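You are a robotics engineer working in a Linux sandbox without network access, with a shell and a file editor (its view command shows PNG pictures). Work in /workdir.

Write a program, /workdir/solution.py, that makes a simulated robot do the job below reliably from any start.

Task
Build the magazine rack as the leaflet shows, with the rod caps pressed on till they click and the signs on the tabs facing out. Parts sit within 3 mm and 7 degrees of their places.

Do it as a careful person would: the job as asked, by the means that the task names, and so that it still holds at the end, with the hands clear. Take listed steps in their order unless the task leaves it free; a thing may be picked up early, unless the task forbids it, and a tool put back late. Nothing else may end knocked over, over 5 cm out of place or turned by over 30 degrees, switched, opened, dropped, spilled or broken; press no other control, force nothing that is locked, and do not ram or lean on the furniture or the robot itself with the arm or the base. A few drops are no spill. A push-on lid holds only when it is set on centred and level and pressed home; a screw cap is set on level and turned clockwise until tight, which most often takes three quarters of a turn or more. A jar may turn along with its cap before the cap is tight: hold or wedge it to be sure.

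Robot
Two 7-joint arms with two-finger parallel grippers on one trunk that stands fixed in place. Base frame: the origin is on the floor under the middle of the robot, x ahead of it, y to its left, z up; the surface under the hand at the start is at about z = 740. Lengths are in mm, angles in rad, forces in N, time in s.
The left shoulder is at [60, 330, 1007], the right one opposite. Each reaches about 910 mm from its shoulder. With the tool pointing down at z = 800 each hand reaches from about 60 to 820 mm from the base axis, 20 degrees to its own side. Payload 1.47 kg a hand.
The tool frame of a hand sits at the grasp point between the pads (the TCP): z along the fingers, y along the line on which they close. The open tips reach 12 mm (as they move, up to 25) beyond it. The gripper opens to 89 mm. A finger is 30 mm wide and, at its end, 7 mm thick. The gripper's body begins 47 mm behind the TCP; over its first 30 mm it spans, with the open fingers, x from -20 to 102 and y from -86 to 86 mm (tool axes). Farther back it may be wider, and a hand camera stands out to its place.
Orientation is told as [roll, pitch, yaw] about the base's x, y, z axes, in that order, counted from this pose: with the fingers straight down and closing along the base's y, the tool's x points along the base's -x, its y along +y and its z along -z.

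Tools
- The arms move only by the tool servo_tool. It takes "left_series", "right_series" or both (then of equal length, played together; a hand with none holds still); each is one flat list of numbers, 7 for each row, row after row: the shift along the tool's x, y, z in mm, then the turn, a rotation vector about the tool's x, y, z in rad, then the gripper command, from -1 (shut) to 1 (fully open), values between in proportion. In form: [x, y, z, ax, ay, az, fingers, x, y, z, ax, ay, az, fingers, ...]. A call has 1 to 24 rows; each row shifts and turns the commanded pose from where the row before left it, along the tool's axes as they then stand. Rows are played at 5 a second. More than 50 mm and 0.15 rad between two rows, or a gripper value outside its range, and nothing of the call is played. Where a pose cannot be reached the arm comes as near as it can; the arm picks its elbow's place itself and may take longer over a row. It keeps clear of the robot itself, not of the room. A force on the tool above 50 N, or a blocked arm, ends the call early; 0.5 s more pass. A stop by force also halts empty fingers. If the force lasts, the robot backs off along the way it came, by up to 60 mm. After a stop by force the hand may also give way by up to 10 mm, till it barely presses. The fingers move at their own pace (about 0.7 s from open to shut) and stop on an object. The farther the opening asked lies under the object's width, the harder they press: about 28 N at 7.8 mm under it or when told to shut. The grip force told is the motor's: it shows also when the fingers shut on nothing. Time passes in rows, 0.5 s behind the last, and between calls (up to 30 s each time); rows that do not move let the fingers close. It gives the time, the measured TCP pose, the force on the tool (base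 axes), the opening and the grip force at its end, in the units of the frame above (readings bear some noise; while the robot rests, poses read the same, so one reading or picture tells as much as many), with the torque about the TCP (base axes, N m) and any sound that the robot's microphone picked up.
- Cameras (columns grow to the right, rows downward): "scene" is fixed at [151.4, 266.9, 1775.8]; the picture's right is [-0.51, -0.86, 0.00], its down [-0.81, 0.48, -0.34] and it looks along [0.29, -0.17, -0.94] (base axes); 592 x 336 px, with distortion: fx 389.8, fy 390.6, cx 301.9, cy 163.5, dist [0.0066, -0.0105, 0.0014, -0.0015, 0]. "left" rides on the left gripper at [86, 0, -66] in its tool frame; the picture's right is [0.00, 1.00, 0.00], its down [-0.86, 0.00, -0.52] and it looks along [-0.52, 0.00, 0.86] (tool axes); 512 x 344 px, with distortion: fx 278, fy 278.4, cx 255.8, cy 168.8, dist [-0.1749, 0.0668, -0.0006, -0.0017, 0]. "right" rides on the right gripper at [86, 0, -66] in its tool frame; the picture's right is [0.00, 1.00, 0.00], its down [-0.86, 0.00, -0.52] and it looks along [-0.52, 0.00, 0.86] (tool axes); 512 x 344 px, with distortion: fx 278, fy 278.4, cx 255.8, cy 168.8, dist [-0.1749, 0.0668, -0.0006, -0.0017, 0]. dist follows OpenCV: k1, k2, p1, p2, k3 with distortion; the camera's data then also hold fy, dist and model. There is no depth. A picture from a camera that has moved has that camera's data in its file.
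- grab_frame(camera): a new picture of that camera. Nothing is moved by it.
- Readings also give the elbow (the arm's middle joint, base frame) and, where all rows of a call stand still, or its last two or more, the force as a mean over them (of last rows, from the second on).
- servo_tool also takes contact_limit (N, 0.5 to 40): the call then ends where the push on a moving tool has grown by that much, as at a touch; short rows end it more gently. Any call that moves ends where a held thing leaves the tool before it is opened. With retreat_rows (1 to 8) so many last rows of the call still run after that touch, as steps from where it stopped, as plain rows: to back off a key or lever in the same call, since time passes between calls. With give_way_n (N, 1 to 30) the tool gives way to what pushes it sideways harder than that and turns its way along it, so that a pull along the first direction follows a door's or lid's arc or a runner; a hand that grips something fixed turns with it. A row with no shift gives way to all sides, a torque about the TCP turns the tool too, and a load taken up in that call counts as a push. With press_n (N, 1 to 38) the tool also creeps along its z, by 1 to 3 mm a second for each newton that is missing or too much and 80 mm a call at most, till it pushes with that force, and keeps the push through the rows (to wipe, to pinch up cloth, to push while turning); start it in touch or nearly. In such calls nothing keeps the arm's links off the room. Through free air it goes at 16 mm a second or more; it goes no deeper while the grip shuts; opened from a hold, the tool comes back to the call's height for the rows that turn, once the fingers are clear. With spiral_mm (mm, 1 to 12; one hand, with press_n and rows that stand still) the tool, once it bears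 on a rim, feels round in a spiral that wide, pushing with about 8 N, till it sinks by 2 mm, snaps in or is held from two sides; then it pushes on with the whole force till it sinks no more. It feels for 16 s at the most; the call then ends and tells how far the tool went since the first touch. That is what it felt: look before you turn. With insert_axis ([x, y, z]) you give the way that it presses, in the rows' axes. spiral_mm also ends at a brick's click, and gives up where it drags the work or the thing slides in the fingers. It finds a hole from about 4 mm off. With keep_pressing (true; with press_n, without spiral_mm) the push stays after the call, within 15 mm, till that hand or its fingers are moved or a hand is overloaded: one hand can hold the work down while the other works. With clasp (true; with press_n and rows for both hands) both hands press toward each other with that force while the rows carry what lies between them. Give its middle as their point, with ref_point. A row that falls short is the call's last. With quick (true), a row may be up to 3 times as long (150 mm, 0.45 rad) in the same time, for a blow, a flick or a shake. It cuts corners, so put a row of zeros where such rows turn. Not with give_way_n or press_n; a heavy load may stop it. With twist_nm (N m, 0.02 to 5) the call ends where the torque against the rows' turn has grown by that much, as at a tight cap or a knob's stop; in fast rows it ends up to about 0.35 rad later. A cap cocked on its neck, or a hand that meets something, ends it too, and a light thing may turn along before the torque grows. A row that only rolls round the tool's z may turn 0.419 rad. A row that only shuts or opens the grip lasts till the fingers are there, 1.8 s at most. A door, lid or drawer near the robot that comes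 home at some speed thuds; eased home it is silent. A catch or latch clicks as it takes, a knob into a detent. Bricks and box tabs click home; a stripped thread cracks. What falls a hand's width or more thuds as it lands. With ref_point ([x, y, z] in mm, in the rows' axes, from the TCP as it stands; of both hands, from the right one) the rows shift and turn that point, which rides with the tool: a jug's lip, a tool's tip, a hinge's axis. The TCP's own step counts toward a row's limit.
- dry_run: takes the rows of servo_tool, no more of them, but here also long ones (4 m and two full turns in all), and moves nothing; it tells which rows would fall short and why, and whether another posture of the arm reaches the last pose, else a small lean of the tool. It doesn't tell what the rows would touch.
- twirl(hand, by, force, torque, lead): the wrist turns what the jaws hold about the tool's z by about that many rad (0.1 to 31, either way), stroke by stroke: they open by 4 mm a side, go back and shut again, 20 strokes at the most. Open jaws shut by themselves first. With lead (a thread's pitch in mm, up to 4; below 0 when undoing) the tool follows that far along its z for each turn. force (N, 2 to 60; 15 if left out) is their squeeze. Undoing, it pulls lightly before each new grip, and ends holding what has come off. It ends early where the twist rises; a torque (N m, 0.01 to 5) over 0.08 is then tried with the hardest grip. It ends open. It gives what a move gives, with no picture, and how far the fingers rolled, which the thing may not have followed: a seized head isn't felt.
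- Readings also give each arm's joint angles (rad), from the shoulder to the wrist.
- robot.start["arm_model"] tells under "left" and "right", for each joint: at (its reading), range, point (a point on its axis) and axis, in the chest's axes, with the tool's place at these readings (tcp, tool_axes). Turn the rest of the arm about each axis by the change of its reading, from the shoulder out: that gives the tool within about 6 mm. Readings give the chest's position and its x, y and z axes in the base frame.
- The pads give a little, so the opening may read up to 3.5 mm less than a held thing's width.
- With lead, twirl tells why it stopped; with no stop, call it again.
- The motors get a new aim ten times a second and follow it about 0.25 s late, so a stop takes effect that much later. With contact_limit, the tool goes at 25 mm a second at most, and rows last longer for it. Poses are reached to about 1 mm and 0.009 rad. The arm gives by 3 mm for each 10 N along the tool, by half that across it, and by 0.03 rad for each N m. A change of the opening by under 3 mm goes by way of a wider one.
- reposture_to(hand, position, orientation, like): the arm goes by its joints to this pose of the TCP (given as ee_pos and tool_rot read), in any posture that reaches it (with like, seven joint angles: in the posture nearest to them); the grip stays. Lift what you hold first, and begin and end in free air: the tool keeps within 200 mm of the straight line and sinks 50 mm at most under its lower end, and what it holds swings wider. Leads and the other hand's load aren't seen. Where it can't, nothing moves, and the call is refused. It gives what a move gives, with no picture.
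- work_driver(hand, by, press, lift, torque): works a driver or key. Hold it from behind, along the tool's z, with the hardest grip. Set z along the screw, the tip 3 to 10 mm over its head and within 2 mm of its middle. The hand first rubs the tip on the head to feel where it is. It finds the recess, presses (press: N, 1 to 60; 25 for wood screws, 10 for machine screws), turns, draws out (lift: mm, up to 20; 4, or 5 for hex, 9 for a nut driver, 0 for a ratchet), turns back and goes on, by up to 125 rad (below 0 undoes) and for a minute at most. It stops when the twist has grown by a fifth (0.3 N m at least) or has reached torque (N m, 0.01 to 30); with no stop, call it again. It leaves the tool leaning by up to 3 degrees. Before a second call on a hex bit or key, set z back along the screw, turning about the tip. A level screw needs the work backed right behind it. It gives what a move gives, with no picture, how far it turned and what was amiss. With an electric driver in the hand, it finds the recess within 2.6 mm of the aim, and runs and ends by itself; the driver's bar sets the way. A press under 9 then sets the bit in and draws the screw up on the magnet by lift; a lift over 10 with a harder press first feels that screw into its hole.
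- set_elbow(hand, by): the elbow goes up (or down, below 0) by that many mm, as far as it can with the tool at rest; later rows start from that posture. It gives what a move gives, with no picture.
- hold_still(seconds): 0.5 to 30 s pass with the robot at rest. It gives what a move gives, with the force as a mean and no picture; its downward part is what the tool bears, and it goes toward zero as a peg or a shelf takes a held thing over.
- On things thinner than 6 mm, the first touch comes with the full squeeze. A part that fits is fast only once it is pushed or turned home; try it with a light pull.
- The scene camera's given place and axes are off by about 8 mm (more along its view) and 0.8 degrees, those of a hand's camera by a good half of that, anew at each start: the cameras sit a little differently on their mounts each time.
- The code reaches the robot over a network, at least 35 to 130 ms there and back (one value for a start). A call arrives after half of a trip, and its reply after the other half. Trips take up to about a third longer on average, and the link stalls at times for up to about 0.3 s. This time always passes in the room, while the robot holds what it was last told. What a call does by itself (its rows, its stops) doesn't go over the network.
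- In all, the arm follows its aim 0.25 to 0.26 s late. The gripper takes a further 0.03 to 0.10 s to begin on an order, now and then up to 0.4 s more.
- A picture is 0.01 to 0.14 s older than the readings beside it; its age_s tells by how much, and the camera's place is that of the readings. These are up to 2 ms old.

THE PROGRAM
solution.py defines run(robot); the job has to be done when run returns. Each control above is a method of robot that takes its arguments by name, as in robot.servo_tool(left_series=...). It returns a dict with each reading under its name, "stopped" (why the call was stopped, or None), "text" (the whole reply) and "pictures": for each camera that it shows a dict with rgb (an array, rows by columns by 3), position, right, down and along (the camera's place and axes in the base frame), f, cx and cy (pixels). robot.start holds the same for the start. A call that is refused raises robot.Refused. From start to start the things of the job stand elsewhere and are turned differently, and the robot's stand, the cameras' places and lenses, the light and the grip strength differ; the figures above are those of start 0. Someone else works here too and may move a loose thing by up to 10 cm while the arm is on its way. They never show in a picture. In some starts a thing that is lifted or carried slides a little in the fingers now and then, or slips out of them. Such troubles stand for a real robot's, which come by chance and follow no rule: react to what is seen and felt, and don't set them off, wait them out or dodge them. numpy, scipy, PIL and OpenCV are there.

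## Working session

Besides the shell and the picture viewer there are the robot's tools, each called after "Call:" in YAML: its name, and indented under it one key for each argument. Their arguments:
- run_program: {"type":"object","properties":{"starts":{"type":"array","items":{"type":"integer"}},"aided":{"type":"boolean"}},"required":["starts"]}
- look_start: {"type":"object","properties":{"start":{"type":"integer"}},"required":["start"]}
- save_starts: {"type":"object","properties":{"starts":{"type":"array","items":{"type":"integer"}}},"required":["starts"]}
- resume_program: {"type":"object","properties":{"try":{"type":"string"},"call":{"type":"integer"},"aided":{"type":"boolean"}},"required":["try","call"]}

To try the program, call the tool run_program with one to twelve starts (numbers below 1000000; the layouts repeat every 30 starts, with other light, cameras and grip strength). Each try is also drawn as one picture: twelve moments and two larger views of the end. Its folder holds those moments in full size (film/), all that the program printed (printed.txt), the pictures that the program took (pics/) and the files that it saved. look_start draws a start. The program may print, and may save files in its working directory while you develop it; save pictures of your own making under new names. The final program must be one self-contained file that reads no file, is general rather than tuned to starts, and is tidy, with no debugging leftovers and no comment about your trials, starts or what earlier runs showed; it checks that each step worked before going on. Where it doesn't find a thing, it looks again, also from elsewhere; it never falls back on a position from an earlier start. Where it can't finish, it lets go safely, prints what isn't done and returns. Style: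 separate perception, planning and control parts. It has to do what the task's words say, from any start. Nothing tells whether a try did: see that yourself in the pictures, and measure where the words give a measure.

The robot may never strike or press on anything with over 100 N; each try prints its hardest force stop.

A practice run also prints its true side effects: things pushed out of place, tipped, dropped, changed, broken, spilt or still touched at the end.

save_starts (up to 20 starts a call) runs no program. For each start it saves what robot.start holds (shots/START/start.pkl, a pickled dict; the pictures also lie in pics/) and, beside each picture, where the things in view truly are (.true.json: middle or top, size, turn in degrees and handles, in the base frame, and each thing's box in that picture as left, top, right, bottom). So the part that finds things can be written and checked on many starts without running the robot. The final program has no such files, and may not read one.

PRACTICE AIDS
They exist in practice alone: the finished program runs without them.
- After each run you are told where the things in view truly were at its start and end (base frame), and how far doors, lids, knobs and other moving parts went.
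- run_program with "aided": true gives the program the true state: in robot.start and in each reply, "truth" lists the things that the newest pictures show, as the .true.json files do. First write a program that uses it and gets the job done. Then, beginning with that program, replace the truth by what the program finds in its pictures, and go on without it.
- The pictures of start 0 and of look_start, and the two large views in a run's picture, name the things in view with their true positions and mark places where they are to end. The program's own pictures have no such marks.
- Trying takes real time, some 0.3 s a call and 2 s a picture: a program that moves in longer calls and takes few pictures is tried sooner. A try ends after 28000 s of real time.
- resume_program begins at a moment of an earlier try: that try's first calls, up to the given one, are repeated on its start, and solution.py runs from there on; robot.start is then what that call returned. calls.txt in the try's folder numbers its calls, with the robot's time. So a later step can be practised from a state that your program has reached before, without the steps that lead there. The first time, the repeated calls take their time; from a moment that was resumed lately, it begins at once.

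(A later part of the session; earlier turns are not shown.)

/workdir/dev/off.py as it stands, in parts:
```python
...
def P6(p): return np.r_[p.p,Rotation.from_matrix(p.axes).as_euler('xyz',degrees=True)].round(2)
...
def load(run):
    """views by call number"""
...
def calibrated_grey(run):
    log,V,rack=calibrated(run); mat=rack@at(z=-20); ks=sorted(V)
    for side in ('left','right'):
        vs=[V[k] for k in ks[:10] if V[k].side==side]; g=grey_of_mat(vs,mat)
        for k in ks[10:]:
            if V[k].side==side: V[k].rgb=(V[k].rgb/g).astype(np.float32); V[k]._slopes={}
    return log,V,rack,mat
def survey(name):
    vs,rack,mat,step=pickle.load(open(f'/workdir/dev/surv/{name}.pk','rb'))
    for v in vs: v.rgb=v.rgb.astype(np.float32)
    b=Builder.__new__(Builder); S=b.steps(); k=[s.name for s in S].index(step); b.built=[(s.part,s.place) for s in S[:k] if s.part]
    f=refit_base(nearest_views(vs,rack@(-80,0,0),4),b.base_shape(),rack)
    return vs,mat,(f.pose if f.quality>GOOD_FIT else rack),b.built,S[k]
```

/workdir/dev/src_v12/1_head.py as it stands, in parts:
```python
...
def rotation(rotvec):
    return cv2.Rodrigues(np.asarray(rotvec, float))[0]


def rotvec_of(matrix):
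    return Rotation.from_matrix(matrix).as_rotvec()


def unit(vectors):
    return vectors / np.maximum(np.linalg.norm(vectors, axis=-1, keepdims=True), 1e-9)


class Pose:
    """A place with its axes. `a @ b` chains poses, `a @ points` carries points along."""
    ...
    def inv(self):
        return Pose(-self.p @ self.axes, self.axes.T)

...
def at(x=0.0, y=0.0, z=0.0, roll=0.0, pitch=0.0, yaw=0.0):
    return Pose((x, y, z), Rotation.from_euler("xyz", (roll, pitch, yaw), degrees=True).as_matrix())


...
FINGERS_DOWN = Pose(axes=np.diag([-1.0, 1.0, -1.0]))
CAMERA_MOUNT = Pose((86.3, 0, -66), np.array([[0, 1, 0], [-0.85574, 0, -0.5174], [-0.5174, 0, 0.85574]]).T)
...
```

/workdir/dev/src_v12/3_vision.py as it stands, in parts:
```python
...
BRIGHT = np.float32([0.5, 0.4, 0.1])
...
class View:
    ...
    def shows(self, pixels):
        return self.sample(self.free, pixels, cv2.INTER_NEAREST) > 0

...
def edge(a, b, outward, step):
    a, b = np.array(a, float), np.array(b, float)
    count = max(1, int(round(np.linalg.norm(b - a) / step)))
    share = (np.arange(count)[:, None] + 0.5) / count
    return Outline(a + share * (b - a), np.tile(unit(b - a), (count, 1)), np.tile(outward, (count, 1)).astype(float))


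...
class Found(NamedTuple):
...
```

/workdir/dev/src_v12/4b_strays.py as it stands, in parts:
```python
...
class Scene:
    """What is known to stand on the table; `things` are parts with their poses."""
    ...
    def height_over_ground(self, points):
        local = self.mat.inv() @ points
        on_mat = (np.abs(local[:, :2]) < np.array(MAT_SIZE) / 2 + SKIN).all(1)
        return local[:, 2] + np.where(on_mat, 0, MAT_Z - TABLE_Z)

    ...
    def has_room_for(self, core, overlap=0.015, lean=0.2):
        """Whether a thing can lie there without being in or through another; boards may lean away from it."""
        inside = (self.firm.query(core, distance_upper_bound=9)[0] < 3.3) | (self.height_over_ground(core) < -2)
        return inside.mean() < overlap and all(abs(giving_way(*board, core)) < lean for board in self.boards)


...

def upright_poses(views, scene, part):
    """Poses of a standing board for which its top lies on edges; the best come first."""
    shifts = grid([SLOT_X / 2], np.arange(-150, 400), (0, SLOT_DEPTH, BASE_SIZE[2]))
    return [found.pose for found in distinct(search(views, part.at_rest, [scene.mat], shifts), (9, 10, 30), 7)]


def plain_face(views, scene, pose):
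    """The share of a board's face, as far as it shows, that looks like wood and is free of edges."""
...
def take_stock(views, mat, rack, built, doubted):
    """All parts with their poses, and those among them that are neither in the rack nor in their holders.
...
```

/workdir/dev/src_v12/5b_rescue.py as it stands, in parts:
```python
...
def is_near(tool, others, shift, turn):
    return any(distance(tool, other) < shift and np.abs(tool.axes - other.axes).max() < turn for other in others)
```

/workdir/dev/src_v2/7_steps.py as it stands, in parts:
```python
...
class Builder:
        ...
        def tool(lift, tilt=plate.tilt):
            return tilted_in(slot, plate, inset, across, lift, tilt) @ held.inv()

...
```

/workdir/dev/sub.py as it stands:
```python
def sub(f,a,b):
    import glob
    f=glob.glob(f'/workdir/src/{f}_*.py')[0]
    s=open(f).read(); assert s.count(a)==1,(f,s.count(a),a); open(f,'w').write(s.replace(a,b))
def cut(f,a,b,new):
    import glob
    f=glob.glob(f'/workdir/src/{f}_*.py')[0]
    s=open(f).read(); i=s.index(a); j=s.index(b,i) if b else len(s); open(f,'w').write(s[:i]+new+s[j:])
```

View /tmp/a.png

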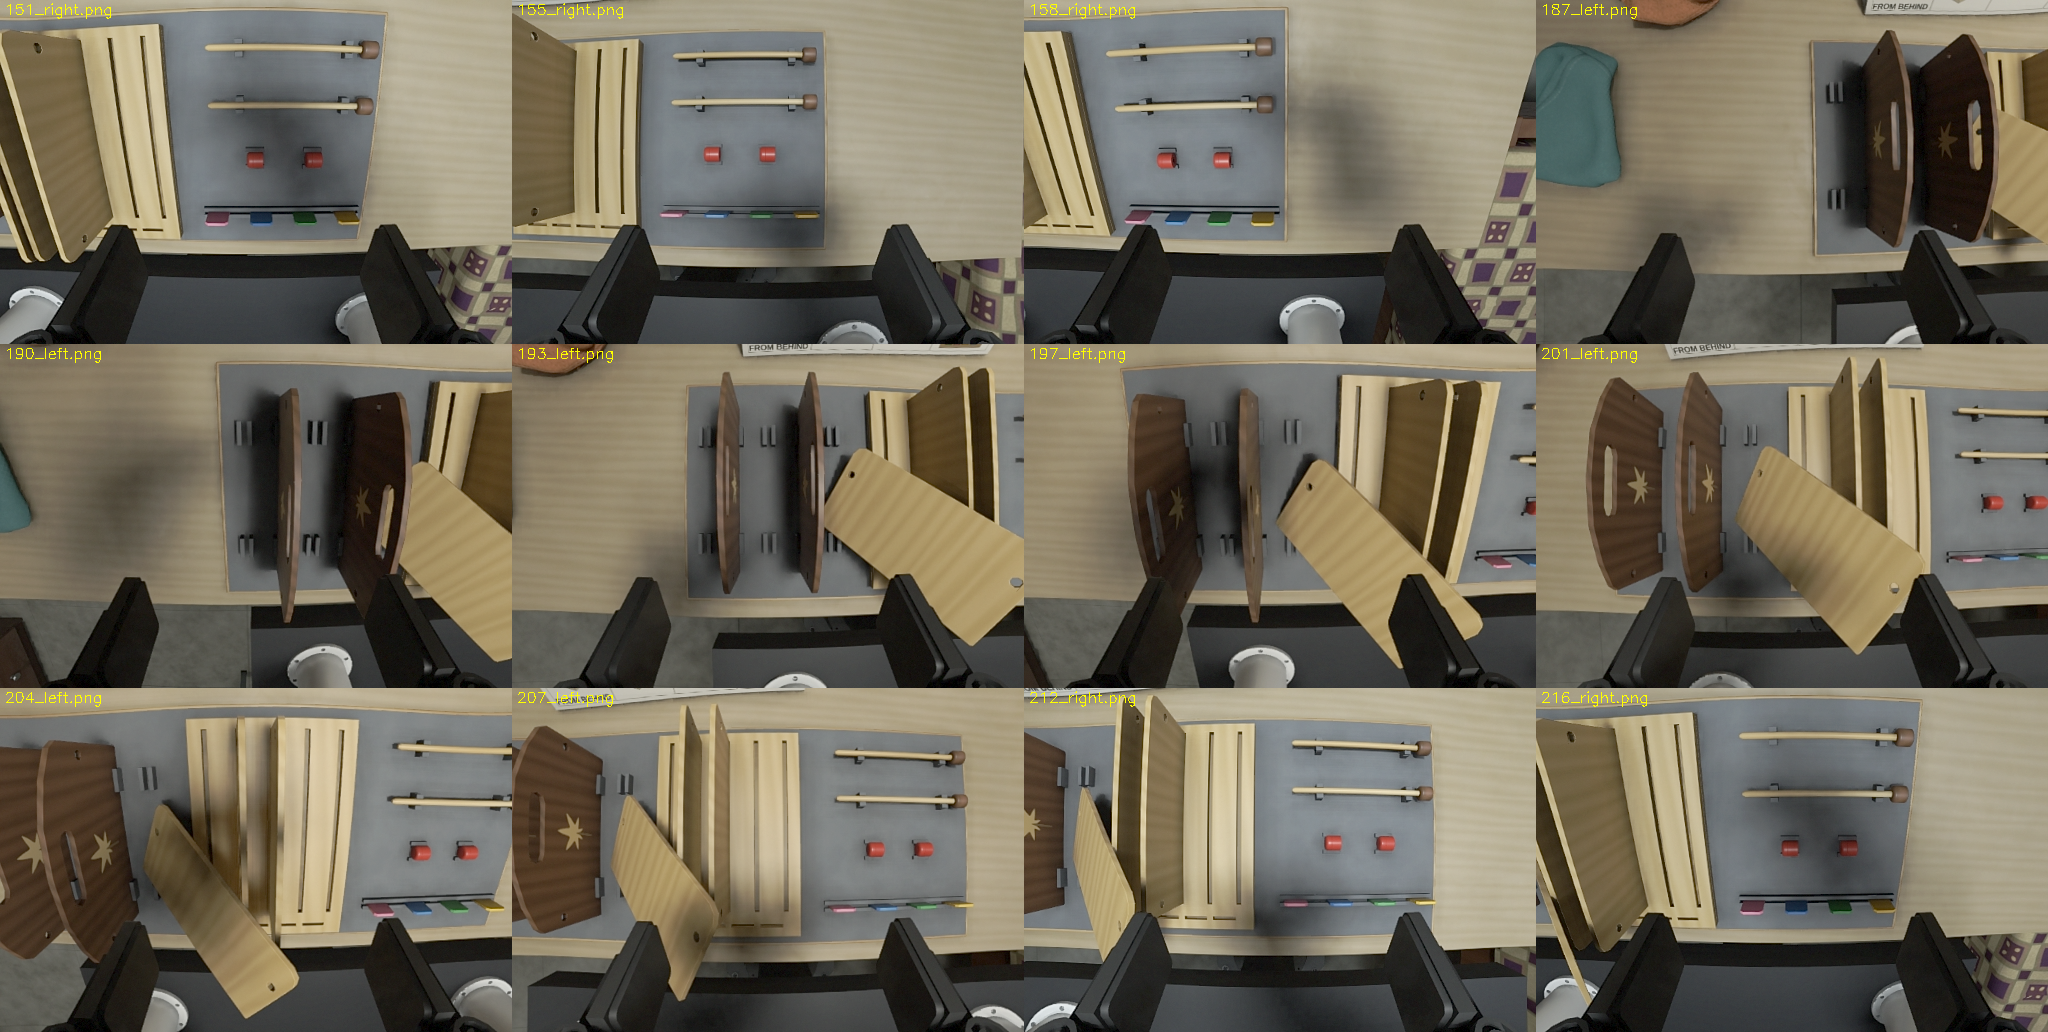

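```bash
cd /workdir && sed -n 1,200p src/3_vision.py; python3 -c "
import cv2; print(cv2.__version__, hasattr(cv2,'createLineSegmentDetector')); cv2.createLineSegmentDetector()"; cat dev/mksurv.py
```

```text
# ---------------------------------------------------------------------------------------------
# Perception: cameras and the fitting of outlines
# ---------------------------------------------------------------------------------------------

BRIGHT = np.float32([0.5, 0.4, 0.1])
LUMA = np.float32([0.3, 0.59, 0.11])
GAMMA = 2.2
GOOD_FIT = 0.6                     # the share of an outline that lies on edges when the thing is found,
FAIR_FIT = 0.4                     # and the share that will do where it is known to be


class Camera:
    """A hand camera, with what is known of the errors in its given place and of its colour cast."""

    def __init__(self):
        self.mount_error = np.zeros(6)
        self.offsets = []
        self.grey = np.ones(3, np.float32)

    def note_offset(self, given_tool, read_tool):
        self.offsets.append(np.r_[given_tool.p - read_tool.p, rotvec_of(given_tool.axes @ read_tool.axes.T)])

    def tool_pose(self, given_tool):
        offset = np.median(self.offsets, axis=0)
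        return Pose(given_tool.p - offset[:3], rotation(-offset[3:]) @ given_tool.axes)


class View:
    """One picture of a hand camera."""

    def __init__(self, picture, camera, read_tool, gap):
        self.rgb = picture["rgb"].astype(np.float32) / camera.grey
        self.focal = np.array([picture["f"], picture.get("fy", picture["f"])])
        self.centre = np.array([picture["cx"], picture["cy"]])
        self.distortion = picture.get("dist", np.zeros(5))
        axes = np.array([picture["right"], picture["down"], picture["along"]]).T
        self.given_tool = Pose(picture["position"], rotation(rotvec_of(axes))) @ CAMERA_MOUNT.inv()
        self.camera = camera
        camera.note_offset(self.given_tool, read_tool)
        self.update()
        self.free = self._free_of_fingers(gap)
        self._slopes = {}

    def update(self):
        self.tool = self.camera.tool_pose(self.given_tool)
        self.pose = (self.tool @ CAMERA_MOUNT).nudged(self.camera.mount_error)

    def _free_of_fingers(self, gap):
        covered = np.ones(self.rgb.shape[:2], np.uint8)
        covered[5:-5, 5:-5] = 0
        tip = tip_reach(gap) - 1.3
        for sections in (((0, 0, 8), (17, 0, 9)), ((17, 0, 13), (40, -1, 14)), ((36, -1, 18), (62, -gap / 6, 34))):
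            corners = np.array([(x, gap / 2 + y, tip - back) for back, *ys in sections for y in ys for x in (-16, 17)])
            for side in (1, -1):
                pixels = self.project(self.tool @ (corners * (1, side, 1)))
                cv2.fillConvexPoly(covered, cv2.convexHull(np.round(pixels).astype(np.int32)), 1)
        return 1 - cv2.dilate(covered, np.ones((5, 5), np.uint8))

    def project(self, points, pose=None):
        """Pixels of points in the base frame."""
        local = (pose or self.pose).inv() @ points
        depth = np.maximum(local[..., 2], 1e-3)
        x, y = np.clip(local[..., 0] / depth, -2, 2), np.clip(local[..., 1] / depth, -2, 2)
        k1, k2, p1, p2, k3 = self.distortion
        r2 = x * x + y * y
        gain = 1 + r2 * (k1 + r2 * (k2 + r2 * k3))
        u = x * gain + 2 * p1 * x * y + p2 * (r2 + 2 * x * x)
        v = y * gain + 2 * p2 * x * y + p1 * (r2 + 2 * y * y)
        return np.stack([u, v], -1) * self.focal + self.centre

    def on_plane(self, pixel, plane):
        """The point of a plane that a pixel shows, in the plane's frame."""
        lens = np.array([[self.focal[0], 0, self.centre[0]], [0, self.focal[1], self.centre[1]], [0, 0, 1]])
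        flat = cv2.undistortPoints(np.float64(pixel).reshape(1, 1, 2), lens, np.float64(self.distortion))
        eye = plane.inv() @ self.pose
        ray = eye.axes @ np.r_[flat.ravel(), 1]
        return eye.p - ray * eye.p[2] / min(ray[2], -1e-3)

    @staticmethod
    def sample(image, pixels, how=cv2.INTER_LINEAR):
        flat = pixels.reshape(-1, 2).astype(np.float32)
        table = np.resize(flat, (len(flat) // 256 + 1, 256, 2))
        values = cv2.remap(image, table, None, how, borderMode=cv2.BORDER_REPLICATE)
        return values.reshape(-1, *image.shape[2:])[:len(flat)].reshape(*pixels.shape[:-1], *image.shape[2:])

    def shows(self, pixels):
        return self.sample(self.free, pixels, cv2.INTER_NEAREST) > 0

    def colours(self, points):
        """The colours at those of the points that are in view."""
        pixels = self.project(points)
        return self.sample(self.rgb, pixels)[self.shows(pixels)]

    def from_above(self, plane, xs, ys):
        """The picture as it falls on a plane's grid (rows along x), and where it is valid."""
        pixels = self.project(plane @ grid(xs, ys)).reshape(len(xs), len(ys), 2)
        return self.sample(self.rgb, pixels), self.shows(pixels)

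    def layers(self, tint):
        return self.rgb if tint is None else (self.rgb @ np.float32(tint))[..., None]

    def slopes(self, tint):
        """Change per pixel to the right and downward, as a share of the brightness there."""
        key = None if tint is None else tuple(tint)
        if key not in self._slopes:
            smooth = cv2.GaussianBlur(self.layers(tint), (0, 0), 0.8).reshape(*self.free.shape, -1)
            level = cv2.GaussianBlur(self.rgb @ BRIGHT, (0, 0), 2)[..., None] + 15
            self._slopes[key] = [np.gradient(smooth, axis=axis) / level for axis in (1, 0)]
        return self._slopes[key]

    @cached_property
    def sharpness(self):
        """The slopes without their gentle part, which comes from soft shadows."""
        return np.linalg.norm([slope - cv2.GaussianBlur(slope, (0, 0), 2) for slope in self.slopes(None)], axis=(0, -1))


class Outline(NamedTuple):
    """Short pieces of edge: where they lie, which way they run and which way is outside."""
    points: np.ndarray
    along: np.ndarray
    outward: np.ndarray

    def placed(self, pose):
        return Outline(pose @ self.points, self.along @ pose.axes.T, self.outward @ pose.axes.T)

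    def only(self, keep):
        return Outline(*(part[keep] for part in self))

    def seen_in(self, view):
        """Pixels, directions and outward normals in a picture."""
        pixels = view.project(self.points)
        along = unit(view.project(self.points + 0.5 * self.along) - pixels)
        normal = along[:, ::-1] * (1, -1)
        outside = ((view.project(self.points + 0.5 * self.outward) - pixels) * normal).sum(1)
        return pixels, along, normal * np.where(outside < 0, -1, 1)[:, None]


def joined(outlines):
    return Outline(*(np.concatenate(parts) for parts in zip(*outlines)))


def edge(a, b, outward, step):
    a, b = np.array(a, float), np.array(b, float)
    count = max(1, int(round(np.linalg.norm(b - a) / step)))
    share = (np.arange(count)[:, None] + 0.5) / count
    return Outline(a + share * (b - a), np.tile(unit(b - a), (count, 1)), np.tile(outward, (count, 1)).astype(float))


def silhouette(vertices, eye, step):
    """The outline of a convex body as seen from a point."""
    middle = vertices.mean(0)
    forward = unit(middle - eye)
    across = np.linalg.svd(forward[None])[2][1:]
    rays = vertices - eye
    ring = vertices[ConvexHull(rays @ across.T / np.maximum(rays @ forward, 1)[:, None]).vertices]
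    pieces = []
    for a, b in zip(ring, np.roll(ring, -1, 0)):
        outward = unit(np.cross(b - a, a - eye))
        pieces.append(edge(a, b, outward * np.sign(outward @ (a - middle)), step))
    return joined(pieces)


class Shape(NamedTuple):
    """How a thing looks: its outline for an eye in its frame, and a tint that is stronger inside it."""
    outline: Callable
    tint: object = None

    def placed(self, pose, view):
        return self.outline(pose.inv() @ view.pose.p).placed(pose)


class Found(NamedTuple):
    pose: Pose
    quality: float


def edge_strength(view, shape, pose, shifts):
    """How well the outline lies on edges of the picture, for each of many shifts of the pose."""
    outline = shape.placed(pose, view)
    _, along, normal = outline.seen_in(view)
    pixels = view.project(outline.points + shifts[:, None])
    right, down = (view.sample(slope, pixels) for slope in view.slopes(shape.tint))
    across = right * normal[:, :1] + down * normal[:, 1:]
    lengthwise = np.linalg.norm(right * along[:, :1] + down * along[:, 1:], axis=-1)
    across = np.linalg.norm(across, axis=-1) if shape.tint is None else -across[..., 0]
    strength = np.maximum(across - lengthwise, 0)
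    shown = view.shows(pixels)
    return (shown * strength / (strength + 0.06)).sum(1) / np.maximum(shown.sum(1), max(0.5 * shown.shape[1], 1))


def search(views, shape, poses, shifts):
    """For each shift (in the poses' own axes), the best of the poses; the best fitting come first."""
    scores = np.array([np.mean([edge_strength(view, shape, pose, shifts @ pose.axes.T) for view in views], axis=0)
                       for pose in poses])
    best = scores.max(0)
    for index in np.argsort(-best):
        yield Found(poses[scores[:, index].argmax()] @ Pose(shifts[index]), best[index])


def nearby_edges(view, outline, tint, reach):
4.12.0 True
# python3 dev/mksurv.py run... : caches the surveys of runs
exec(open('/workdir/dev/off.py').read())
import re
from multiprocessing import Pool
def one(run):
    log,V,rack,mat=calibrated_grey(run); N=open(f'runs/{run}/notes.txt').read().split('\n'); step=None; out=[]; R=rack; last=0
    for l in N:
        m=re.match(r'\[(\d+)\] (.*)',l)
        if not m: continue
        c,t=int(m[1]),m[2]
        if t.startswith('====='): step=t[6:]
        ks=None
        if t.startswith('survey base'):
            ks=[k for k in sorted(V) if k<=c][-(18 if 'tab' in step else 11):]
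        if t.startswith('LOST'): ks=[k for k in sorted(V) if k>c]
        if ks:
            vs=[V[k] for k in ks]
            for v in vs: v._slopes={}; v.rgb=v.rgb.astype(np.float16)
            pickle.dump((vs,rack,mat,step),open(f'dev/surv/{run}_{c}.pk','wb')); out.append(f'{run}_{c} {step} {len(vs)}')
    return out
for o in Pool(2).map(one,sys.argv[1:]): print(*o,sep='; ')
```

```bash
cd /workdir && sed -n 84,262p src/5b_rescue.py; sed -n 18,70p src/2_kit.py
```

```text
class Pick(NamedTuple):
    """A way to take a part: the tool in the part's frame as it comes and once it has shut."""
    tool: Pose
    grasp: Pose
    width: float
    opening: float
    cost: float = 0.0
    grounded: bool = False         # whether the finger tips go down to what the part lies on
    scoop: float = 0.0             # the angle (rad) at which the fingers come to a board,
    depth: float = 0.0             # and how far it is to reach in between them

    def admits(self, gap):
        """Whether fingers that have shut to this gap can have the part, and nothing else, between them."""
        wedged = (self.width + (self.depth + 8) * np.sin(self.scoop)) / np.cos(self.scoop)
        return self.width - PAD_GIVE < gap < min(wedged + 4, self.opening - 2)

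    def depth_at(self, gap):
        """How far a scooped board does reach in, by the gap at which it has wedged the fingers."""
        return ((gap + PAD_GIVE) * np.cos(self.scoop) - self.width) / np.sin(self.scoop)


def usual_picks(part):
    """The usual grasp, also higher up or less open. A tab may be taken from farther in front."""
    swivels = product((0, 8, 16), (0, 4)) if part.plate is TAB else [(0, 0)]
    lifts, openings = (0, 3, 6) if part.plate else (0, 2), (part.opening, part.width + 7)
    for symmetry, lift, opening, (swivel, aside) in product(part.symmetries, lifts, openings, swivels):
        grasp = symmetry @ part.grasp @ at(aside, 0, tip_reach(0), pitch=-swivel) @ at(z=-tip_reach(0) - lift)
        yield Pick(grasp, grasp, part.width, opening, (lift + swivel + aside) / 6 + (opening < part.opening) - 1)


@cache
def rim_picks(plate, scoops=(0, -12, 12, -25, 25, -38, 38, -50, 50), bites=(BOARD_DEPTH, 13.5, 8), plays=(8, 3)):
    """Pads on both faces of a board. One that lies flat is scooped: the fingers come at an angle to it."""
    spots = [spot for x in (0, -45, 45, -80, 80, -112, 112) for spot in ((x, plate.top_at(x), 0), (x, 0, 180))]
    spots += [(side * plate.length / 2, z, side * 90) for side in (-1, 1) for z in (25, 45, 65, 85, 105)]
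    half, picks = plate.thickness / 2, []
    for (x, z, inward), flip in product(spots, (180, 0)):
        lever = np.hypot(x, z - plate.height / 2)
        for slant in (0, -25, 25, -50, 50) + (-60, 60, -70, 70) * (abs(inward) == 90):
            rim = at(x, 0, z, pitch=inward + slant) @ tool_at((0, 0, 0), flip)
            askew, square = abs(np.sin(np.radians(slant))), np.cos(np.radians(slant))
            for scoop, bite, play in product(np.radians(scoops), bites, plays):
                sine, cosine, depth = abs(np.sin(scoop)), np.cos(scoop), (bite - 12 * askew) / square
                near = half * cosine + play + 15 * askew / square * sine
                far = (half + play + (depth + 15 * askew / square) * sine) / cosine
                shift = (0, np.sign(scoop) * (far - near) / 2, depth - tip_reach(near + far))
                cost = 3 * abs(scoop) + (BOARD_DEPTH - bite) / 5 + abs(slant) / 40 + (8 - play) / 4 + lever / 80
                if near + far < 70 and (sine < 0.5 or depth > 9 and askew < 0.5):
                    picks.append(Pick(rim.nudged((0, 0, 0, scoop, 0, 0)) @ Pose(shift),
                                      rim @ Pose((0, 0, depth - tip_reach(0))), plate.thickness, near + far, cost,
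                                      scoop=abs(scoop), depth=depth))
    return picks


def flat_picks(plate):
    """Pads on two opposite edges of a small plate that lies flat, with a corner of each down to the ground."""
    for face, turn, corner, lean, flip in product((0, 180), (0, 90, 180, 270), (-6, 5, 15), (0, 15, 30), (0, 180)):
        width = plate.height if turn % 180 else plate.length
        flat = at(z=plate.height / 2, yaw=face) @ at(roll=-90) @ at(yaw=turn + 90)
        pads = flat @ at(corner, 0, 0.6 - plate.thickness / 2, pitch=lean) @ at(x=-15)
        grasp = pads @ pinch((0, 0, 0), flip, 0, width, 0)
        yield Pick(grasp, grasp, width, width + 13, lean / 10 + (corner != 15) / 2, grounded=True)


def face_picks(plate):
    """Pads on both faces of a small plate that stands on one of its edges."""
    for turn, aside, bite, flip in product((0, 90, 180, 270), (0, -20, 20), (16, 10), (0, 180)):
        rim = (plate.length if turn % 180 else plate.height) / 2
        grasp = at(z=plate.height / 2, pitch=turn) @ pinch((aside, 0, rim), flip, 0, plate.thickness, bite)
        yield Pick(grasp, grasp, plate.thickness, plate.thickness + 14, 16 / bite)


def round_picks(part):
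    """A rod by its shaft; a cap from any side or from either end."""
    if part is ROD_PART:
        width = 2 * ROD_SHAFT[0][1]
        grasps = [pinch((0, y, 0), 90, lean, width, 4) for y in (45, 70, 95, 120) for lean in (0, 25)]
    else:
        width, end = part.width, part.middle[1]
        grasps = [*(pinch(part.middle, yaw, 0, width, 4) for yaw in (0, 90, 180)),
                  *(at(y=end, roll=roll) @ pinch(end * UP, 0, 0, width, 12) for roll in (90, -90))]
    return [Pick(turn @ grasp, turn @ grasp, width, width + play, 2 / play)
            for turn, grasp, play in product(ROLLED, grasps, (16, 8))]


def picks_of(part):
    if part.plate is TAB:
        return [*usual_picks(part), *flat_picks(TAB), *face_picks(TAB)]
    return [*usual_picks(part), *(rim_picks(part.plate) if part.plate else round_picks(part))]


def drawing_out(rack, rod, tool):
    """The tool's way that levels a rod about the first board's hole, if it has got there, and draws it out."""
    local = rack.inv() @ rod
    outside = (rod_place(1).p[1] - local.p[1]) / max(local.axes[1, 1], 0.01)
    pivot = rod @ (0, min(outside, ROD_LENGTH), 0)
    if min(np.linalg.norm(pivot - rack @ rod_place(end).p) for end in (-1, 1)) > 20:
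        return []
    level = Pose(pivot, rotation(np.cross(rod.axes[:, 1], rack.axes[:, 1]))) @ tool.shifted(-pivot)
    return [level, level.shifted((outside - ROD_LENGTH - 30) * rack.axes[:, 1])]


def free_spots(scene, part, pose, next_side):
    """Where a part can be set down: a board where it lay, a small one where most room is and the next arm reaches."""
    if part.is_board:
        return [scene.mat @ (scene.mat.inv() @ pose @ part.middle * (1, 1, 0))]
    spots = scene.mat @ part.spots
    too_far = np.array([stretch(next_side, tool_at(spot + 40 * UP, 0)) > 0.95 for spot in spots])
    return spots[np.argsort(100 * too_far - scene.room_at(part.spots))]


def letting_go(part, held, mat):
    """The tool's attitudes in which a load can be let go; the best come first.

    A plate has its top toward the robot as far as the wrist allows, and a tab held by its faces leans so that
    it topples. A cap comes to lie on its side, and a rod is in line with its rests.
    """
    if part.plate:
        rolls = (-20, 20) if part.plate is TAB and abs(held.axes[1, 1]) > 0.7 else (0,)
        tools = [tool_at((0, 0, 0), yaw) @ at(roll=roll) for yaw in (180, 135, 225, 100, 260) for roll in rolls]
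        return sorted(tools, key=lambda tool: round((tool @ held).axes[0, 2], 1))
    if part.name == CAP_PART.name:
        return sorted((tool_at((0, 0, 0), 270, lean) for lean in (0, 30, 58)),
                      key=lambda tool: round(abs((tool @ held).axes[2, 1]), 1))
    return [min((Pose(axes=(mat @ turn @ held.inv()).axes) for turn in ROLLED), key=lambda tool: tool.axes[2, 2])]


def setting_down(scene, side, part, held, spots):
    """The tool's pose just over the first of the spots at which the hand has room to let a load go."""
    def over(spot, attitude):
        points = attitude @ held @ part.core
        low, high = points.min(0), points.max(0)
        return attitude.shifted(spot + 8 * UP - (*(low + high)[:2] / 2, low[2]))

    def is_free(tool):
        return stretch(side, tool) < 0.97 and wrist_allows(side, tool) and room_to_come(scene, tool, part.opening) > 1

    attitudes = letting_go(part, held, scene.mat)
    tools = (over(spot, attitude) for spot in spots for attitude in attitudes)
    return next(filter(is_free, tools if part.plate is TAB else ()), over(spots[0], attitudes[0]))


def hoisting(part, pose, tool, pick):
    """The tool's way up that turns a board, if it lies low, into line with the fingers while its foot stays put."""
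    aligned = tool @ pick.grasp.inv()
    turn = rotvec_of(aligned.axes @ pose.axes.T)
    arm = tool @ (0, 0, tip_reach(0)) - pose @ part.core[(aligned @ part.core)[:, 2].argmin()]
    arc = [tool.shifted(rotation(share * turn) @ arm - arm) for share in np.linspace(0.2, 1, 5)]
    return arc if pick.scoop and abs(pose.axes[2, 1]) > 0.7 and arc[-1].p[2] > tool.p[2] + 20 else []


def swings_free(scene, part, pose, pick):
    """Whether a scooped board can turn into line with the fingers without meeting another."""
    tool = pose @ pick.tool
    core = [tool, *hoisting(part, pose, tool, pick)][-1] @ pick.grasp.inv() @ part.core[::7]
    return all(abs(giving_way(plate, place, core)) < 0.06 for plate, place in scene.boards if place is not pose)


def as_picked(part, pick):
    """The part as it is held after a pick. A board may have turned far between the pads."""
    return part._replace(grasp=pick.grasp, width=pick.width, opening=pick.opening,
                         turns=span(45, 1.5), play=(2, 1.5, 2, 1, 1, 1))


def usual_hold(part, grasp):
    """The part's pose in the tool's frame if the grasp is much like its usual one, else None."""
    for symmetry in part.symmetries:
        usual = symmetry @ part.grasp
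        step = usual.step_to(grasp)
        if distance(usual, grasp) < 16 and (np.abs(step[3:]) < (0.1, 0.3 if part.plate is TAB else 0.1, 0.1)).all():
            return grasp.inv() @ symmetry
    return None


def hands_apart(first, second, margin):
    """Whether two hands can hold a part at once, both from above."""
    if not 35 < angle_between(first.grasp.axes[:, 2], second.grasp.axes[:, 2]) < 160:
        return False
    one, other = (np.r_[hand_at(pick.grasp, pick.opening), hand_at(pick.grasp, pick.width)] for pick in (first, second))
SLOT_X, SLOT_SIZE = 12.0, (251.2, 7.2)
TAB_SLOT_X, TAB_SLOT_SIZE = -134.1, (5.0, 33.2)
SLOT_DEPTH = 10.0


class Plate(NamedTuple):
    """A flat part. Its frame lies in the middle of its lower edge: x along it, y across, z up."""
    name: str
    thickness: float
    half_outline: tuple            # (x, z) from the lower corner round to the middle of the top
    tilt: float = 2.5              # with which it is dipped into its slot, one corner first,
    inset: float = 4.0             # how far from the slot's end,
    last_tilt: float = 0.0         # and the tilt that it keeps until it is let go

    @property
    def length(self):
        return 2 * self.half_outline[0][0]

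    @property
    def height(self):
        return self.half_outline[-1][1]

    @property
    def outline(self):
        return [*self.half_outline, *((-x, z) for x, z in self.half_outline[-2::-1])]

    def top_at(self, x):
        return np.interp(np.abs(x), *np.transpose(self.half_outline[:0:-1]))


DIVIDER = Plate("divider", 6.0, ((125, 0), (125, 111), (121, 121), (111, 125), (0, 125)))
END_BOARD = Plate("end board", 6.0, ((125, 0), (125, 118), (120, 127), (97, 141), (50, 156), (0, 160)))
# A tab stays tilted away from its left neighbour, which leaves room for the finger between them.
TAB = Plate("tab", 4.0, ((16, 0), (16, 36), (12, 40), (0, 40)), tilt=13, inset=2, last_tilt=7)
SIGN_Z = 22.0                      # the middle of a tab's sign
HOLE_X, HOLE_Z = 112.0, 85.0       # the rod holes in a board's frame
HOLE_RADIUS = 4.5

# Round parts as (y, radius) along their axis. A rod's frame lies under its head, y toward its tip;
# a cap's lies in its mouth, y toward its closed end.
ROD_LENGTH = 190.0
ROD_SHAFT = ((0, 4), (ROD_LENGTH - 4, 4), (ROD_LENGTH, 1.6))
ROD_HEAD = ((-20, 8), (-19, 10), (-17, 11), (-3, 11), (-1, 10), (0, 8))
CAP_BODY = ((0, 10), (1, 11), (18, 11), (21, 10), (22, 8))
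CAP_BORE_DEPTH = 13.0
ROD_REST = 18.0                    # how high the kit holds a rod's axis over the project board

# The leaflet's steps; slots count from the middle one to the left.
DIVIDER_SLOTS = (1, 0, -1)
END_BOARD_SLOTS = (-2, 2)
TABS_FROM_LEFT = ("green", "pink", "yellow", "blue")
```

```bash
cd /workdir && sed -n 200,261p src/3_vision.py | grep -n "^def \|\"\"\"" ; grep -n "^def \|^class " src/1_head.py; grep -n -A14 "^def behind\|^def hidden" src/4_things.py; cat > dev/mklog.py <<'E'
# python3 dev/mklog.py run : makes log.pk for a run of the clean file, from its pictures
exec(open('/workdir/dev/off.py').read())
import json
from PIL import Image
for run in sys.argv[1:]:
    d=f'/workdir/runs/{run}/'
    pics=[f for f in sorted(glob.glob(d+'pics/*.png'),key=lambda f:int(os.path.basename(f).split('_')[0])) if '/000_' not in f]
    log=[('start',{}, {})]
    for l in open(d+'calls.txt'):
        n=l.split()[3]
        if n!='grab_frame': log.append((n,{}, {})); continue
        f=pics.pop(0); h=f.split('_')[-1][:-4]; p=json.load(open(f[:-3]+'json')); p['rgb']=np.array(Image.open(f).convert('RGB'))
        axes=np.array([p['right'],p['down'],p['along']]).T; tool=Pose(p['position'],rotation(rotvec_of(axes)))@CAMERA_MOUNT.inv()
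        log.append((n,{'camera':h},{'pictures':{h:p},h+'_ee_pos':tool.p.tolist(),h+'_tool_rot':Rotation.from_matrix(tool.axes@FINGERS_DOWN.axes).as_euler('xyz').tolist(),h+'_finger_gap':89. if len(log)<40 or h=='right' else 70.}))
    assert not pics
    pickle.dump(log,open(d+'log.pk','wb'))
    print(run,[k for k,o in enumerate(log) if o[0]=='grab_frame'])
E
python3 -W ignore dev/mklog.py 064_start52; python3 -W ignore - <<'E'
exec(open('/workdir/dev/off.py').read())
log,V=load('063_start1'); 
for h in ('left','right'):
    c=[v.camera for v in V.values() if v.side==h][0]; print(np.median(c.offsets,0)*[1,1,1,1e3,1e3,1e3])
E
```

```text
1:def nearby_edges(view, outline, tint, reach):
2:    """The edges of a picture within so many pixels of an outline: pixels, normals, found, in view."""
24:def solve(misses, start, slack, softness, worth=60):
25:    """Robust least squares on misses in pixels, with each unknown held near 0 by its slack.
28:    """
44:def fit(views, shape, guess, slack, reaches=(4, 2.5, 1.5)):
45:    """Lays a shape on the pictures' edges. The slack is how far off the guess may be (mm and degrees)."""
19:class Trouble(Exception):
23:class Lost(Trouble):
27:class Missing(Lost):
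35:def rotation(rotvec):
39:def rotvec_of(matrix):
43:def unit(vectors):
47:class Pose:
80:def at(x=0.0, y=0.0, z=0.0, roll=0.0, pitch=0.0, yaw=0.0):
84:def distance(a, b):
88:def between(start, end, count):
93:def angle_between(a, b):
97:def grid(xs=(0,), ys=(0,), zs=(0,)):
101:def filled(low, high, step):
106:def span(reach, step):
119:def tip_reach(gap):
27:def hidden(points, eye, standing):
28-    """Which points lie in or behind the plates that stand, each with its pose and a margin for its lean."""
29-    result = np.zeros(len(points), bool)
30-    for plate, pose, margin in standing:
31-        reach = np.array([plate.length / 2 + 2, plate.thickness / 2 + margin])
32-        box = np.array([(*-reach, -1), (*reach, plate.top_at(plate.length / 4))])
33-        local = pose.inv() @ points
34-        shares = (box[:, None] - local) / (pose.inv() @ eye - local + 1e-9)
35-        enter, leave = shares.min(0).max(1), shares.max(0).min(1)
36-        result |= (leave > np.maximum(enter, 0)) & (enter < 1)
37-    return result
38-
39-
40:def behind(standing, shape, pose):
41-    """What the standing plates leave to be seen of a shape near this pose."""
42-    def outline(eye):
43-        whole = shape.outline(eye)
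44-        return whole.only(~hidden(pose @ whole.points, pose @ eye, standing))
45-    return Shape(outline, shape.tint)
46-
47-
48-def relief(grey, valid):
49-    """Brightness against that of the surroundings, so that shadows count for little."""
50-    level = np.log(np.maximum(grey, 0) + 10).astype(np.float32)
51-    weight = valid.astype(np.float32)
52-    around = cv2.GaussianBlur(level * weight, (0, 0), 4) / (cv2.GaussianBlur(weight, (0, 0), 4) + 1e-6)
53-    return np.clip(cv2.GaussianBlur(level, (0, 0), 0.7) - around, -0.3, 0.3) * weight
54-
064_start52 [6, 8, 10, 12, 14, 16, 19, 21, 23, 25, 28, 30, 32, 34, 42, 57, 65, 82, 90, 100, 103, 106, 110, 113, 116, 119, 124, 127, 130, 133, 158, 161, 164, 168, 171, 174, 177, 182, 185, 188, 191, 196, 199, 202, 205, 208, 211, 214, 219, 222, 225, 228, 233, 236, 239, 243, 246, 249, 252, 257, 260, 263, 266]
[-0.91  0.59  0.44  0.68  0.47 -0.18]
[-0.84 -1.37 -1.04  0.42  0.95 -0.13]
```

```bash
cd /workdir && sed -n 1,17p src/1_head.py; sed -n 43,46p src/1_head.py; grep -n -A10 "^def distinct" src/*.py; cat > /tmp/e.py <<'E'
exec(open('dev/sub.py').read())
cut('3','    def on_plane(self, pixel, plane):','    @staticmethod\n    def sample','''    def rays(self, pixels):
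        """The lines of sight through pixels, as directions in the base frame."""
        lens = np.array([[self.focal[0], 0, self.centre[0]], [0, self.focal[1], self.centre[1]], [0, 0, 1]])
        flat = cv2.undistortPoints(np.float64(pixels).reshape(-1, 1, 2), lens, np.float64(self.distortion))
        return unit(np.c_[flat[:, 0], np.ones(len(flat))] @ self.pose.axes.T).reshape(*np.shape(pixels)[:-1], 3)

    def on_plane(self, pixel, plane):
        """The point of a plane that a pixel shows, in the plane's frame."""
        eye, ray = plane.inv() @ self.pose.p, self.rays(pixel) @ plane.axes
        return eye - ray * eye[2] / min(ray[2], -1e-3)

''')
sub('4b','''def upright_poses(views''','''def straight_edges(view):
    """The long straight edges of a picture, each by the lines of sight to its two ends."""
    grey = np.uint8(255 * np.clip(view.rgb @ BRIGHT / 255, 0, 1) ** 0.65)
    lines = cv2.createLineSegmentDetector().detect(grey)[0]
    if lines is None:
        return np.zeros((0, 2, 3))
    ends = lines.reshape(-1, 2, 2)
    return view.rays(ends)[(np.linalg.norm(ends[:, 0] - ends[:, 1], axis=1) > 20) & view.shows(ends.mean(1))]


def edges_in_space(views, scene):
    """Straight edges that belong to nothing known, by their ends. Those that most pictures agree on come first."""
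    sights = [straight_edges(view) for view in views]
    owners, rays = np.repeat(range(len(views)), list(map(len, sights))), np.concatenate(sights)
    eyes, normals = np.array([view.pose.p for view in views])[owners], unit(np.cross(rays[:, 0], rays[:, 1]))
    inward = np.cross(normals, rays[:, 0]), np.cross(rays[:, 1], normals)
    edges = []
    for eye, pair, normal in zip(eyes, rays, normals):
        depths = ((eyes - eye) * normals).sum(1)[:, None] / (normals @ pair.T + 1e-9)
        ends = (eye + depths[..., None] * pair)[(np.abs(normals @ normal) < 0.98) & (np.abs(depths - 420) < 280).all(1)]
        heights = scene.height_over_ground(ends.reshape(-1, 3)).reshape(-1, 2)
        ends = ends[(heights.min(1) > -2) & (heights.max(1) > 4) & (heights.max(1) < 260)]
        ends = ends[scene.cores.query(ends.mean(1), distance_upper_bound=7)[0] > 7]
        away = ends[:, None] - eyes[:, None]
        agreeing = (np.abs(np.einsum("mnej,nj->mne", away, normals)) < 1.5).all(2)
        for side in inward:
            agreeing &= np.einsum("mnj,nj->mn", away.mean(2), side) > 0
        counts = [len(set(owners[row])) for row in agreeing]
        if max(counts, default=0) > 2:
            edges.append((max(counts), ends[np.argmax(counts)]))
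    return [ends for count, ends in sorted(edges, key=lambda edge: -edge[0] * np.linalg.norm(np.subtract(*edge[1])))]


def askew_poses(views, scene, plate):
    """Poses of a board, however it lies, for which a corner is made by two straight edges."""
    poses = []
    for side, end in permutations(edges_in_space(views, scene)[:60], 2):
        ways = unit(np.array([np.subtract(*side), np.subtract(*end)]))
        if abs(ways[0] @ ways[1]) < 0.1:
            face = unit(np.cross(*ways))
            apart = end.mean(0) - side.mean(0)
            corner = side.mean(0) + ways[0] * (apart @ ways[0]) + face * (apart @ face) / 2
            x, z = unit(side.mean(0) - corner), unit(end.mean(0) - corner)
            if abs(apart @ face) < 8 and max((side - corner) @ x) < plate.length + 5 > 0 and max((end - corner) @ z) < plate.height + 5:
                z = unit(np.cross(np.cross(x, z), x))
                pose = Pose(corner, np.array([x, np.cross(z, x), z]).T) @ at(plate.length / 2)
                if not is_near(pose, poses, 6, 0.06):
                    poses += [pose, pose @ at(z=plate.height, roll=180)]
    return poses


def upright_poses(views''')
sub('1','partial','partial') if 0 else 0
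E
python3 /tmp/e.py; sed -i 's/^from itertools import \(.*\)product/from itertools import \1permutations, product/' src/1_head.py; grep -n itertools src/1_head.py
cat > /tmp/m52.py <<'E'
exec(open('/workdir/dev/off.py').read())
note=lambda *a:0
log,V,rack,mat=calibrated_grey('064_start52')
for c in (133,191,228,266):
    vs=[V[k] for k in [k for k in sorted(V) if k<=c][-11:]]
    for v in vs: v._slopes={}; v.rgb=v.rgb.astype(np.float16)
    pickle.dump((vs,rack,mat,'divider 3'),open(f'dev/surv/064_start52_{c}.pk','wb'))
E
python3 -W ignore /tmp/m52.py
cat > /tmp/b4.py <<'E'
exec(open('/workdir/dev/off.py').read())
nn=note; note=lambda *a:0
vs,mat,rack,built,step=survey(sys.argv[1])
part=step.part
fs=find_stray_board; find_stray_board=lambda *a:Found(None,0)
things,strays=take_stock(vs,mat,rack,built,None); sc=Scene(mat,rack,things)
t=time.time(); E=edges_in_space(vs,sc); print(len(E),time.time()-t)
for e in E[:25]: print((mat.inv()@e).round().astype(int).tolist(), round(np.linalg.norm(e[0]-e[1])))
P=askew_poses(vs,sc,part.plate); print(len(P))
for p in P[:20]: print(P6(mat.inv()@p), sc.has_room_for(p@part.core[::7],.2,.4), round(plain_face(vs,sc,p),2))
E
python3 -W ignore /tmp/b4.py 064_start52_191
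```

```text
"""Builds the magazine rack of the leaflet: dividers, end boards, tie rods, rod caps and season tabs.

Lengths are in mm and forces in N; angles are in degrees unless they are rotation vectors.
The rack's frame lies in the middle of the base's top face: x along the slots, away from the tabs,
y to the left, z up.
"""
from functools import cache, cached_property, partial
from heapq import heappop, heappush
from itertools import chain, islice, product
from typing import Callable, NamedTuple

import cv2
import numpy as np
from scipy import ndimage
from scipy.spatial import ConvexHull, KDTree, distance_matrix
from scipy.spatial.transform import Rotation

def unit(vectors):
    return vectors / np.maximum(np.linalg.norm(vectors, axis=-1, keepdims=True), 1e-9)


src/4_things.py:216:def distinct(candidates, apart, count):
src/4_things.py-217-    """The first few of the candidates that do not lie on an earlier one."""
src/4_things.py-218-    kept = []
src/4_things.py-219-    for candidate in candidates:
src/4_things.py-220-        if all((np.abs(other.pose.step_to(candidate.pose)[:3]) > apart).any() for other in kept):
src/4_things.py-221-            kept.append(candidate)
src/4_things.py-222-            if len(kept) == count:
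src/4_things.py-223-                break
src/4_things.py-224-    return kept
src/4_things.py-225-
src/4_things.py-226-
9:from itertools import chain, islice, permutations, product
704 31.282848834991455
[[137, -85, 16], [-111, -85, 17]] 248
[[135, -85, 17], [-112, -85, 18]] 247
[[164, 4, 6], [164, -202, 6]] 206
[[-94, -85, 17], [137, -85, 16]] 232
[[-98, -377, 14], [-99, -149, 13]] 228
[[147, 12, 38], [147, -215, 39]] 228
[[-98, -372, 15], [-98, -146, 15]] 225
[[142, -110, 11], [-120, -110, 13]] 262
[[-98, -366, 14], [-98, -142, 14]] 224
[[136, -85, 17], [-88, -85, 18]] 224
[[-99, -134, 24], [-100, -356, 21]] 222
[[-99, -148, 23], [-100, -367, 22]] 220
[[-96, -138, 27], [-96, -356, 27]] 218
[[-99, -159, 22], [-100, -377, 21]] 218
[[197, -110, 11], [-55, -110, 13]] 251
[[-113, -84, 17], [137, -84, 17]] 249
[[134, -88, 23], [-113, -88, 23]] 247
[[-150, -105, 24], [146, -105, 24]] 297
[[-111, -82, 24], [135, -81, 23]] 246
[[135, -87, 25], [-110, -87, 26]] 245
[[-34, 110, 7], [210, 110, 5]] 245
[[-147, -105, 26], [146, -105, 25]] 293
[[-111, -81, 23], [132, -80, 23]] 243
[[-107, -87, 27], [135, -87, 25]] 243
[[135, -87, 25], [-107, -88, 25]] 243
2
[  39.14 -109.67   12.99  103.72   -2.01  179.99] False 0.0
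[ 38.13  11.77 -16.63 -76.28  -2.01 179.99] False 0.0
```

```bash
cd /workdir && cat > /tmp/e.py <<'E'
exec(open('dev/sub.py').read())
cut('4b','def straight_edges(view):','def edges_in_space','''def odd_edges(view, mat):
    """The long straight edges of a picture that do not run with the table, by the lines of sight to their ends."""
    grey = np.uint8(255 * np.clip(view.rgb @ BRIGHT / 255, 0, 1) ** 0.65)
    lines = cv2.createLineSegmentDetector().detect(grey)[0]
    if lines is None:
        return np.zeros((0, 2, 3))
    ends = lines.reshape(-1, 2, 2)
    rays = view.rays(ends)
    odd = (np.abs(unit(np.cross(rays[:, 0], rays[:, 1])) @ mat.axes[:, :2]) > 0.04).all(1)
    return rays[odd & (np.linalg.norm(ends[:, 0] - ends[:, 1], axis=1) > 20) & view.shows(ends.mean(1))]


''')
sub('4b','[straight_edges(view) for view in views]','[odd_edges(view, scene.mat) for view in views]')
E
python3 /tmp/e.py; python3 -W ignore /tmp/b4.py 064_start52_191
```

```text
53 0.8398430347442627
[[-38, 31, 145], [48, 124, 57]] 155
[[-48, 188, 3], [-115, 115, 72]] 121
[[-57, 177, 13], [-122, 107, 78]] 115
[[-54, 182, 9], [-114, 116, 70]] 108
[[55, 138, 51], [-19, 175, 15]] 90
[[-13, 58, 116], [37, 113, 66]] 90
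[[49, 141, 49], [-22, 177, 16]] 87
[[-61, 173, 17], [-118, 111, 74]] 102
[[47, 141, 47], [-33, 182, 11]] 97
[[49, 141, 48], [-31, 180, 11]] 96
[[48, 141, 49], [-30, 180, 12]] 95
[[-31, 38, 136], [16, 90, 90]] 84
[[-18, 52, 121], [28, 103, 75]] 83
[[-93, 139, 48], [-121, 107, 80]] 53
[[-31, 38, 137], [10, 84, 96]] 74
[[-188, 34, 142], [-90, -16, 185]] 118
[[-76, 155, 36], [-113, 115, 73]] 65
[[-129, 101, 82], [-188, 35, 143]] 107
[[-129, 100, 86], [-186, 36, 144]] 104
[[-120, 194, 23], [-126, 212, 117]] 96
[[-96, 135, 52], [-136, 92, 94]] 72
[[11, 160, 31], [-46, 189, -1]] 72
[[51, 140, 49], [13, 159, 32]] 46
[[108, 214, 142], [24, 215, 168]] 87
[[-75, -10, 177], [-38, 30, 142]] 65
36
[ -12.43   58.09  118.4   114.28  -33.4  -131.87] True 0.99
[-116.17  113.06   75.48  -65.72  -33.4  -131.87] True 0.99
[ -12.94   57.97  119.33 -117.76   34.33   47.5 ] True 0.99
[-116.68  108.49   71.26   62.24   34.33   47.5 ] True 0.99
[ 56.98 136.8   52.41  52.18 -23.59 -27.02] True 0.81
[ -15.2    62.76  122.65 -127.82  -23.59  -27.02] True 0.82
[-44.73 191.99   6.18 -56.25  20.64 150.62] True 0.68
[-117.05  113.44   71.18  123.75   20.64  150.62] True 0.69
[-45.08 193.18   6.78 -62.39  19.99 149.94] True 0.66
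[-117.71  107.24   61.23  117.61   19.99  149.94] True 0.67
[ -12.19   58.79  117.12  118.06  -31.91 -131.13] True 0.99
[-115.72  107.92   67.2   -61.94  -31.91 -131.13] True 0.99
[-117.89  110.28   76.01  -61.74  -36.38 -130.74] True 0.99
[ -11.55   65.03  123.66  118.26  -36.38 -130.74] True 0.99
[-117.31  110.84   75.24   71.51   35.95   49.51] True 0.98
[ -12.04   51.56  107.32 -108.49   35.95   49.51] True 0.98
[ -84.89  -18.73  187.15 -126.88  -21.01  -27.36] True 0.71
[-15.04  57.71 117.13  53.12 -21.01 -27.36] True 0.72
[-187.27   34.57  143.24  127.52   20.63  152.35] True 0.59
[-117.49  109.94   72.    -52.48   20.63  152.35] True 0.61
```

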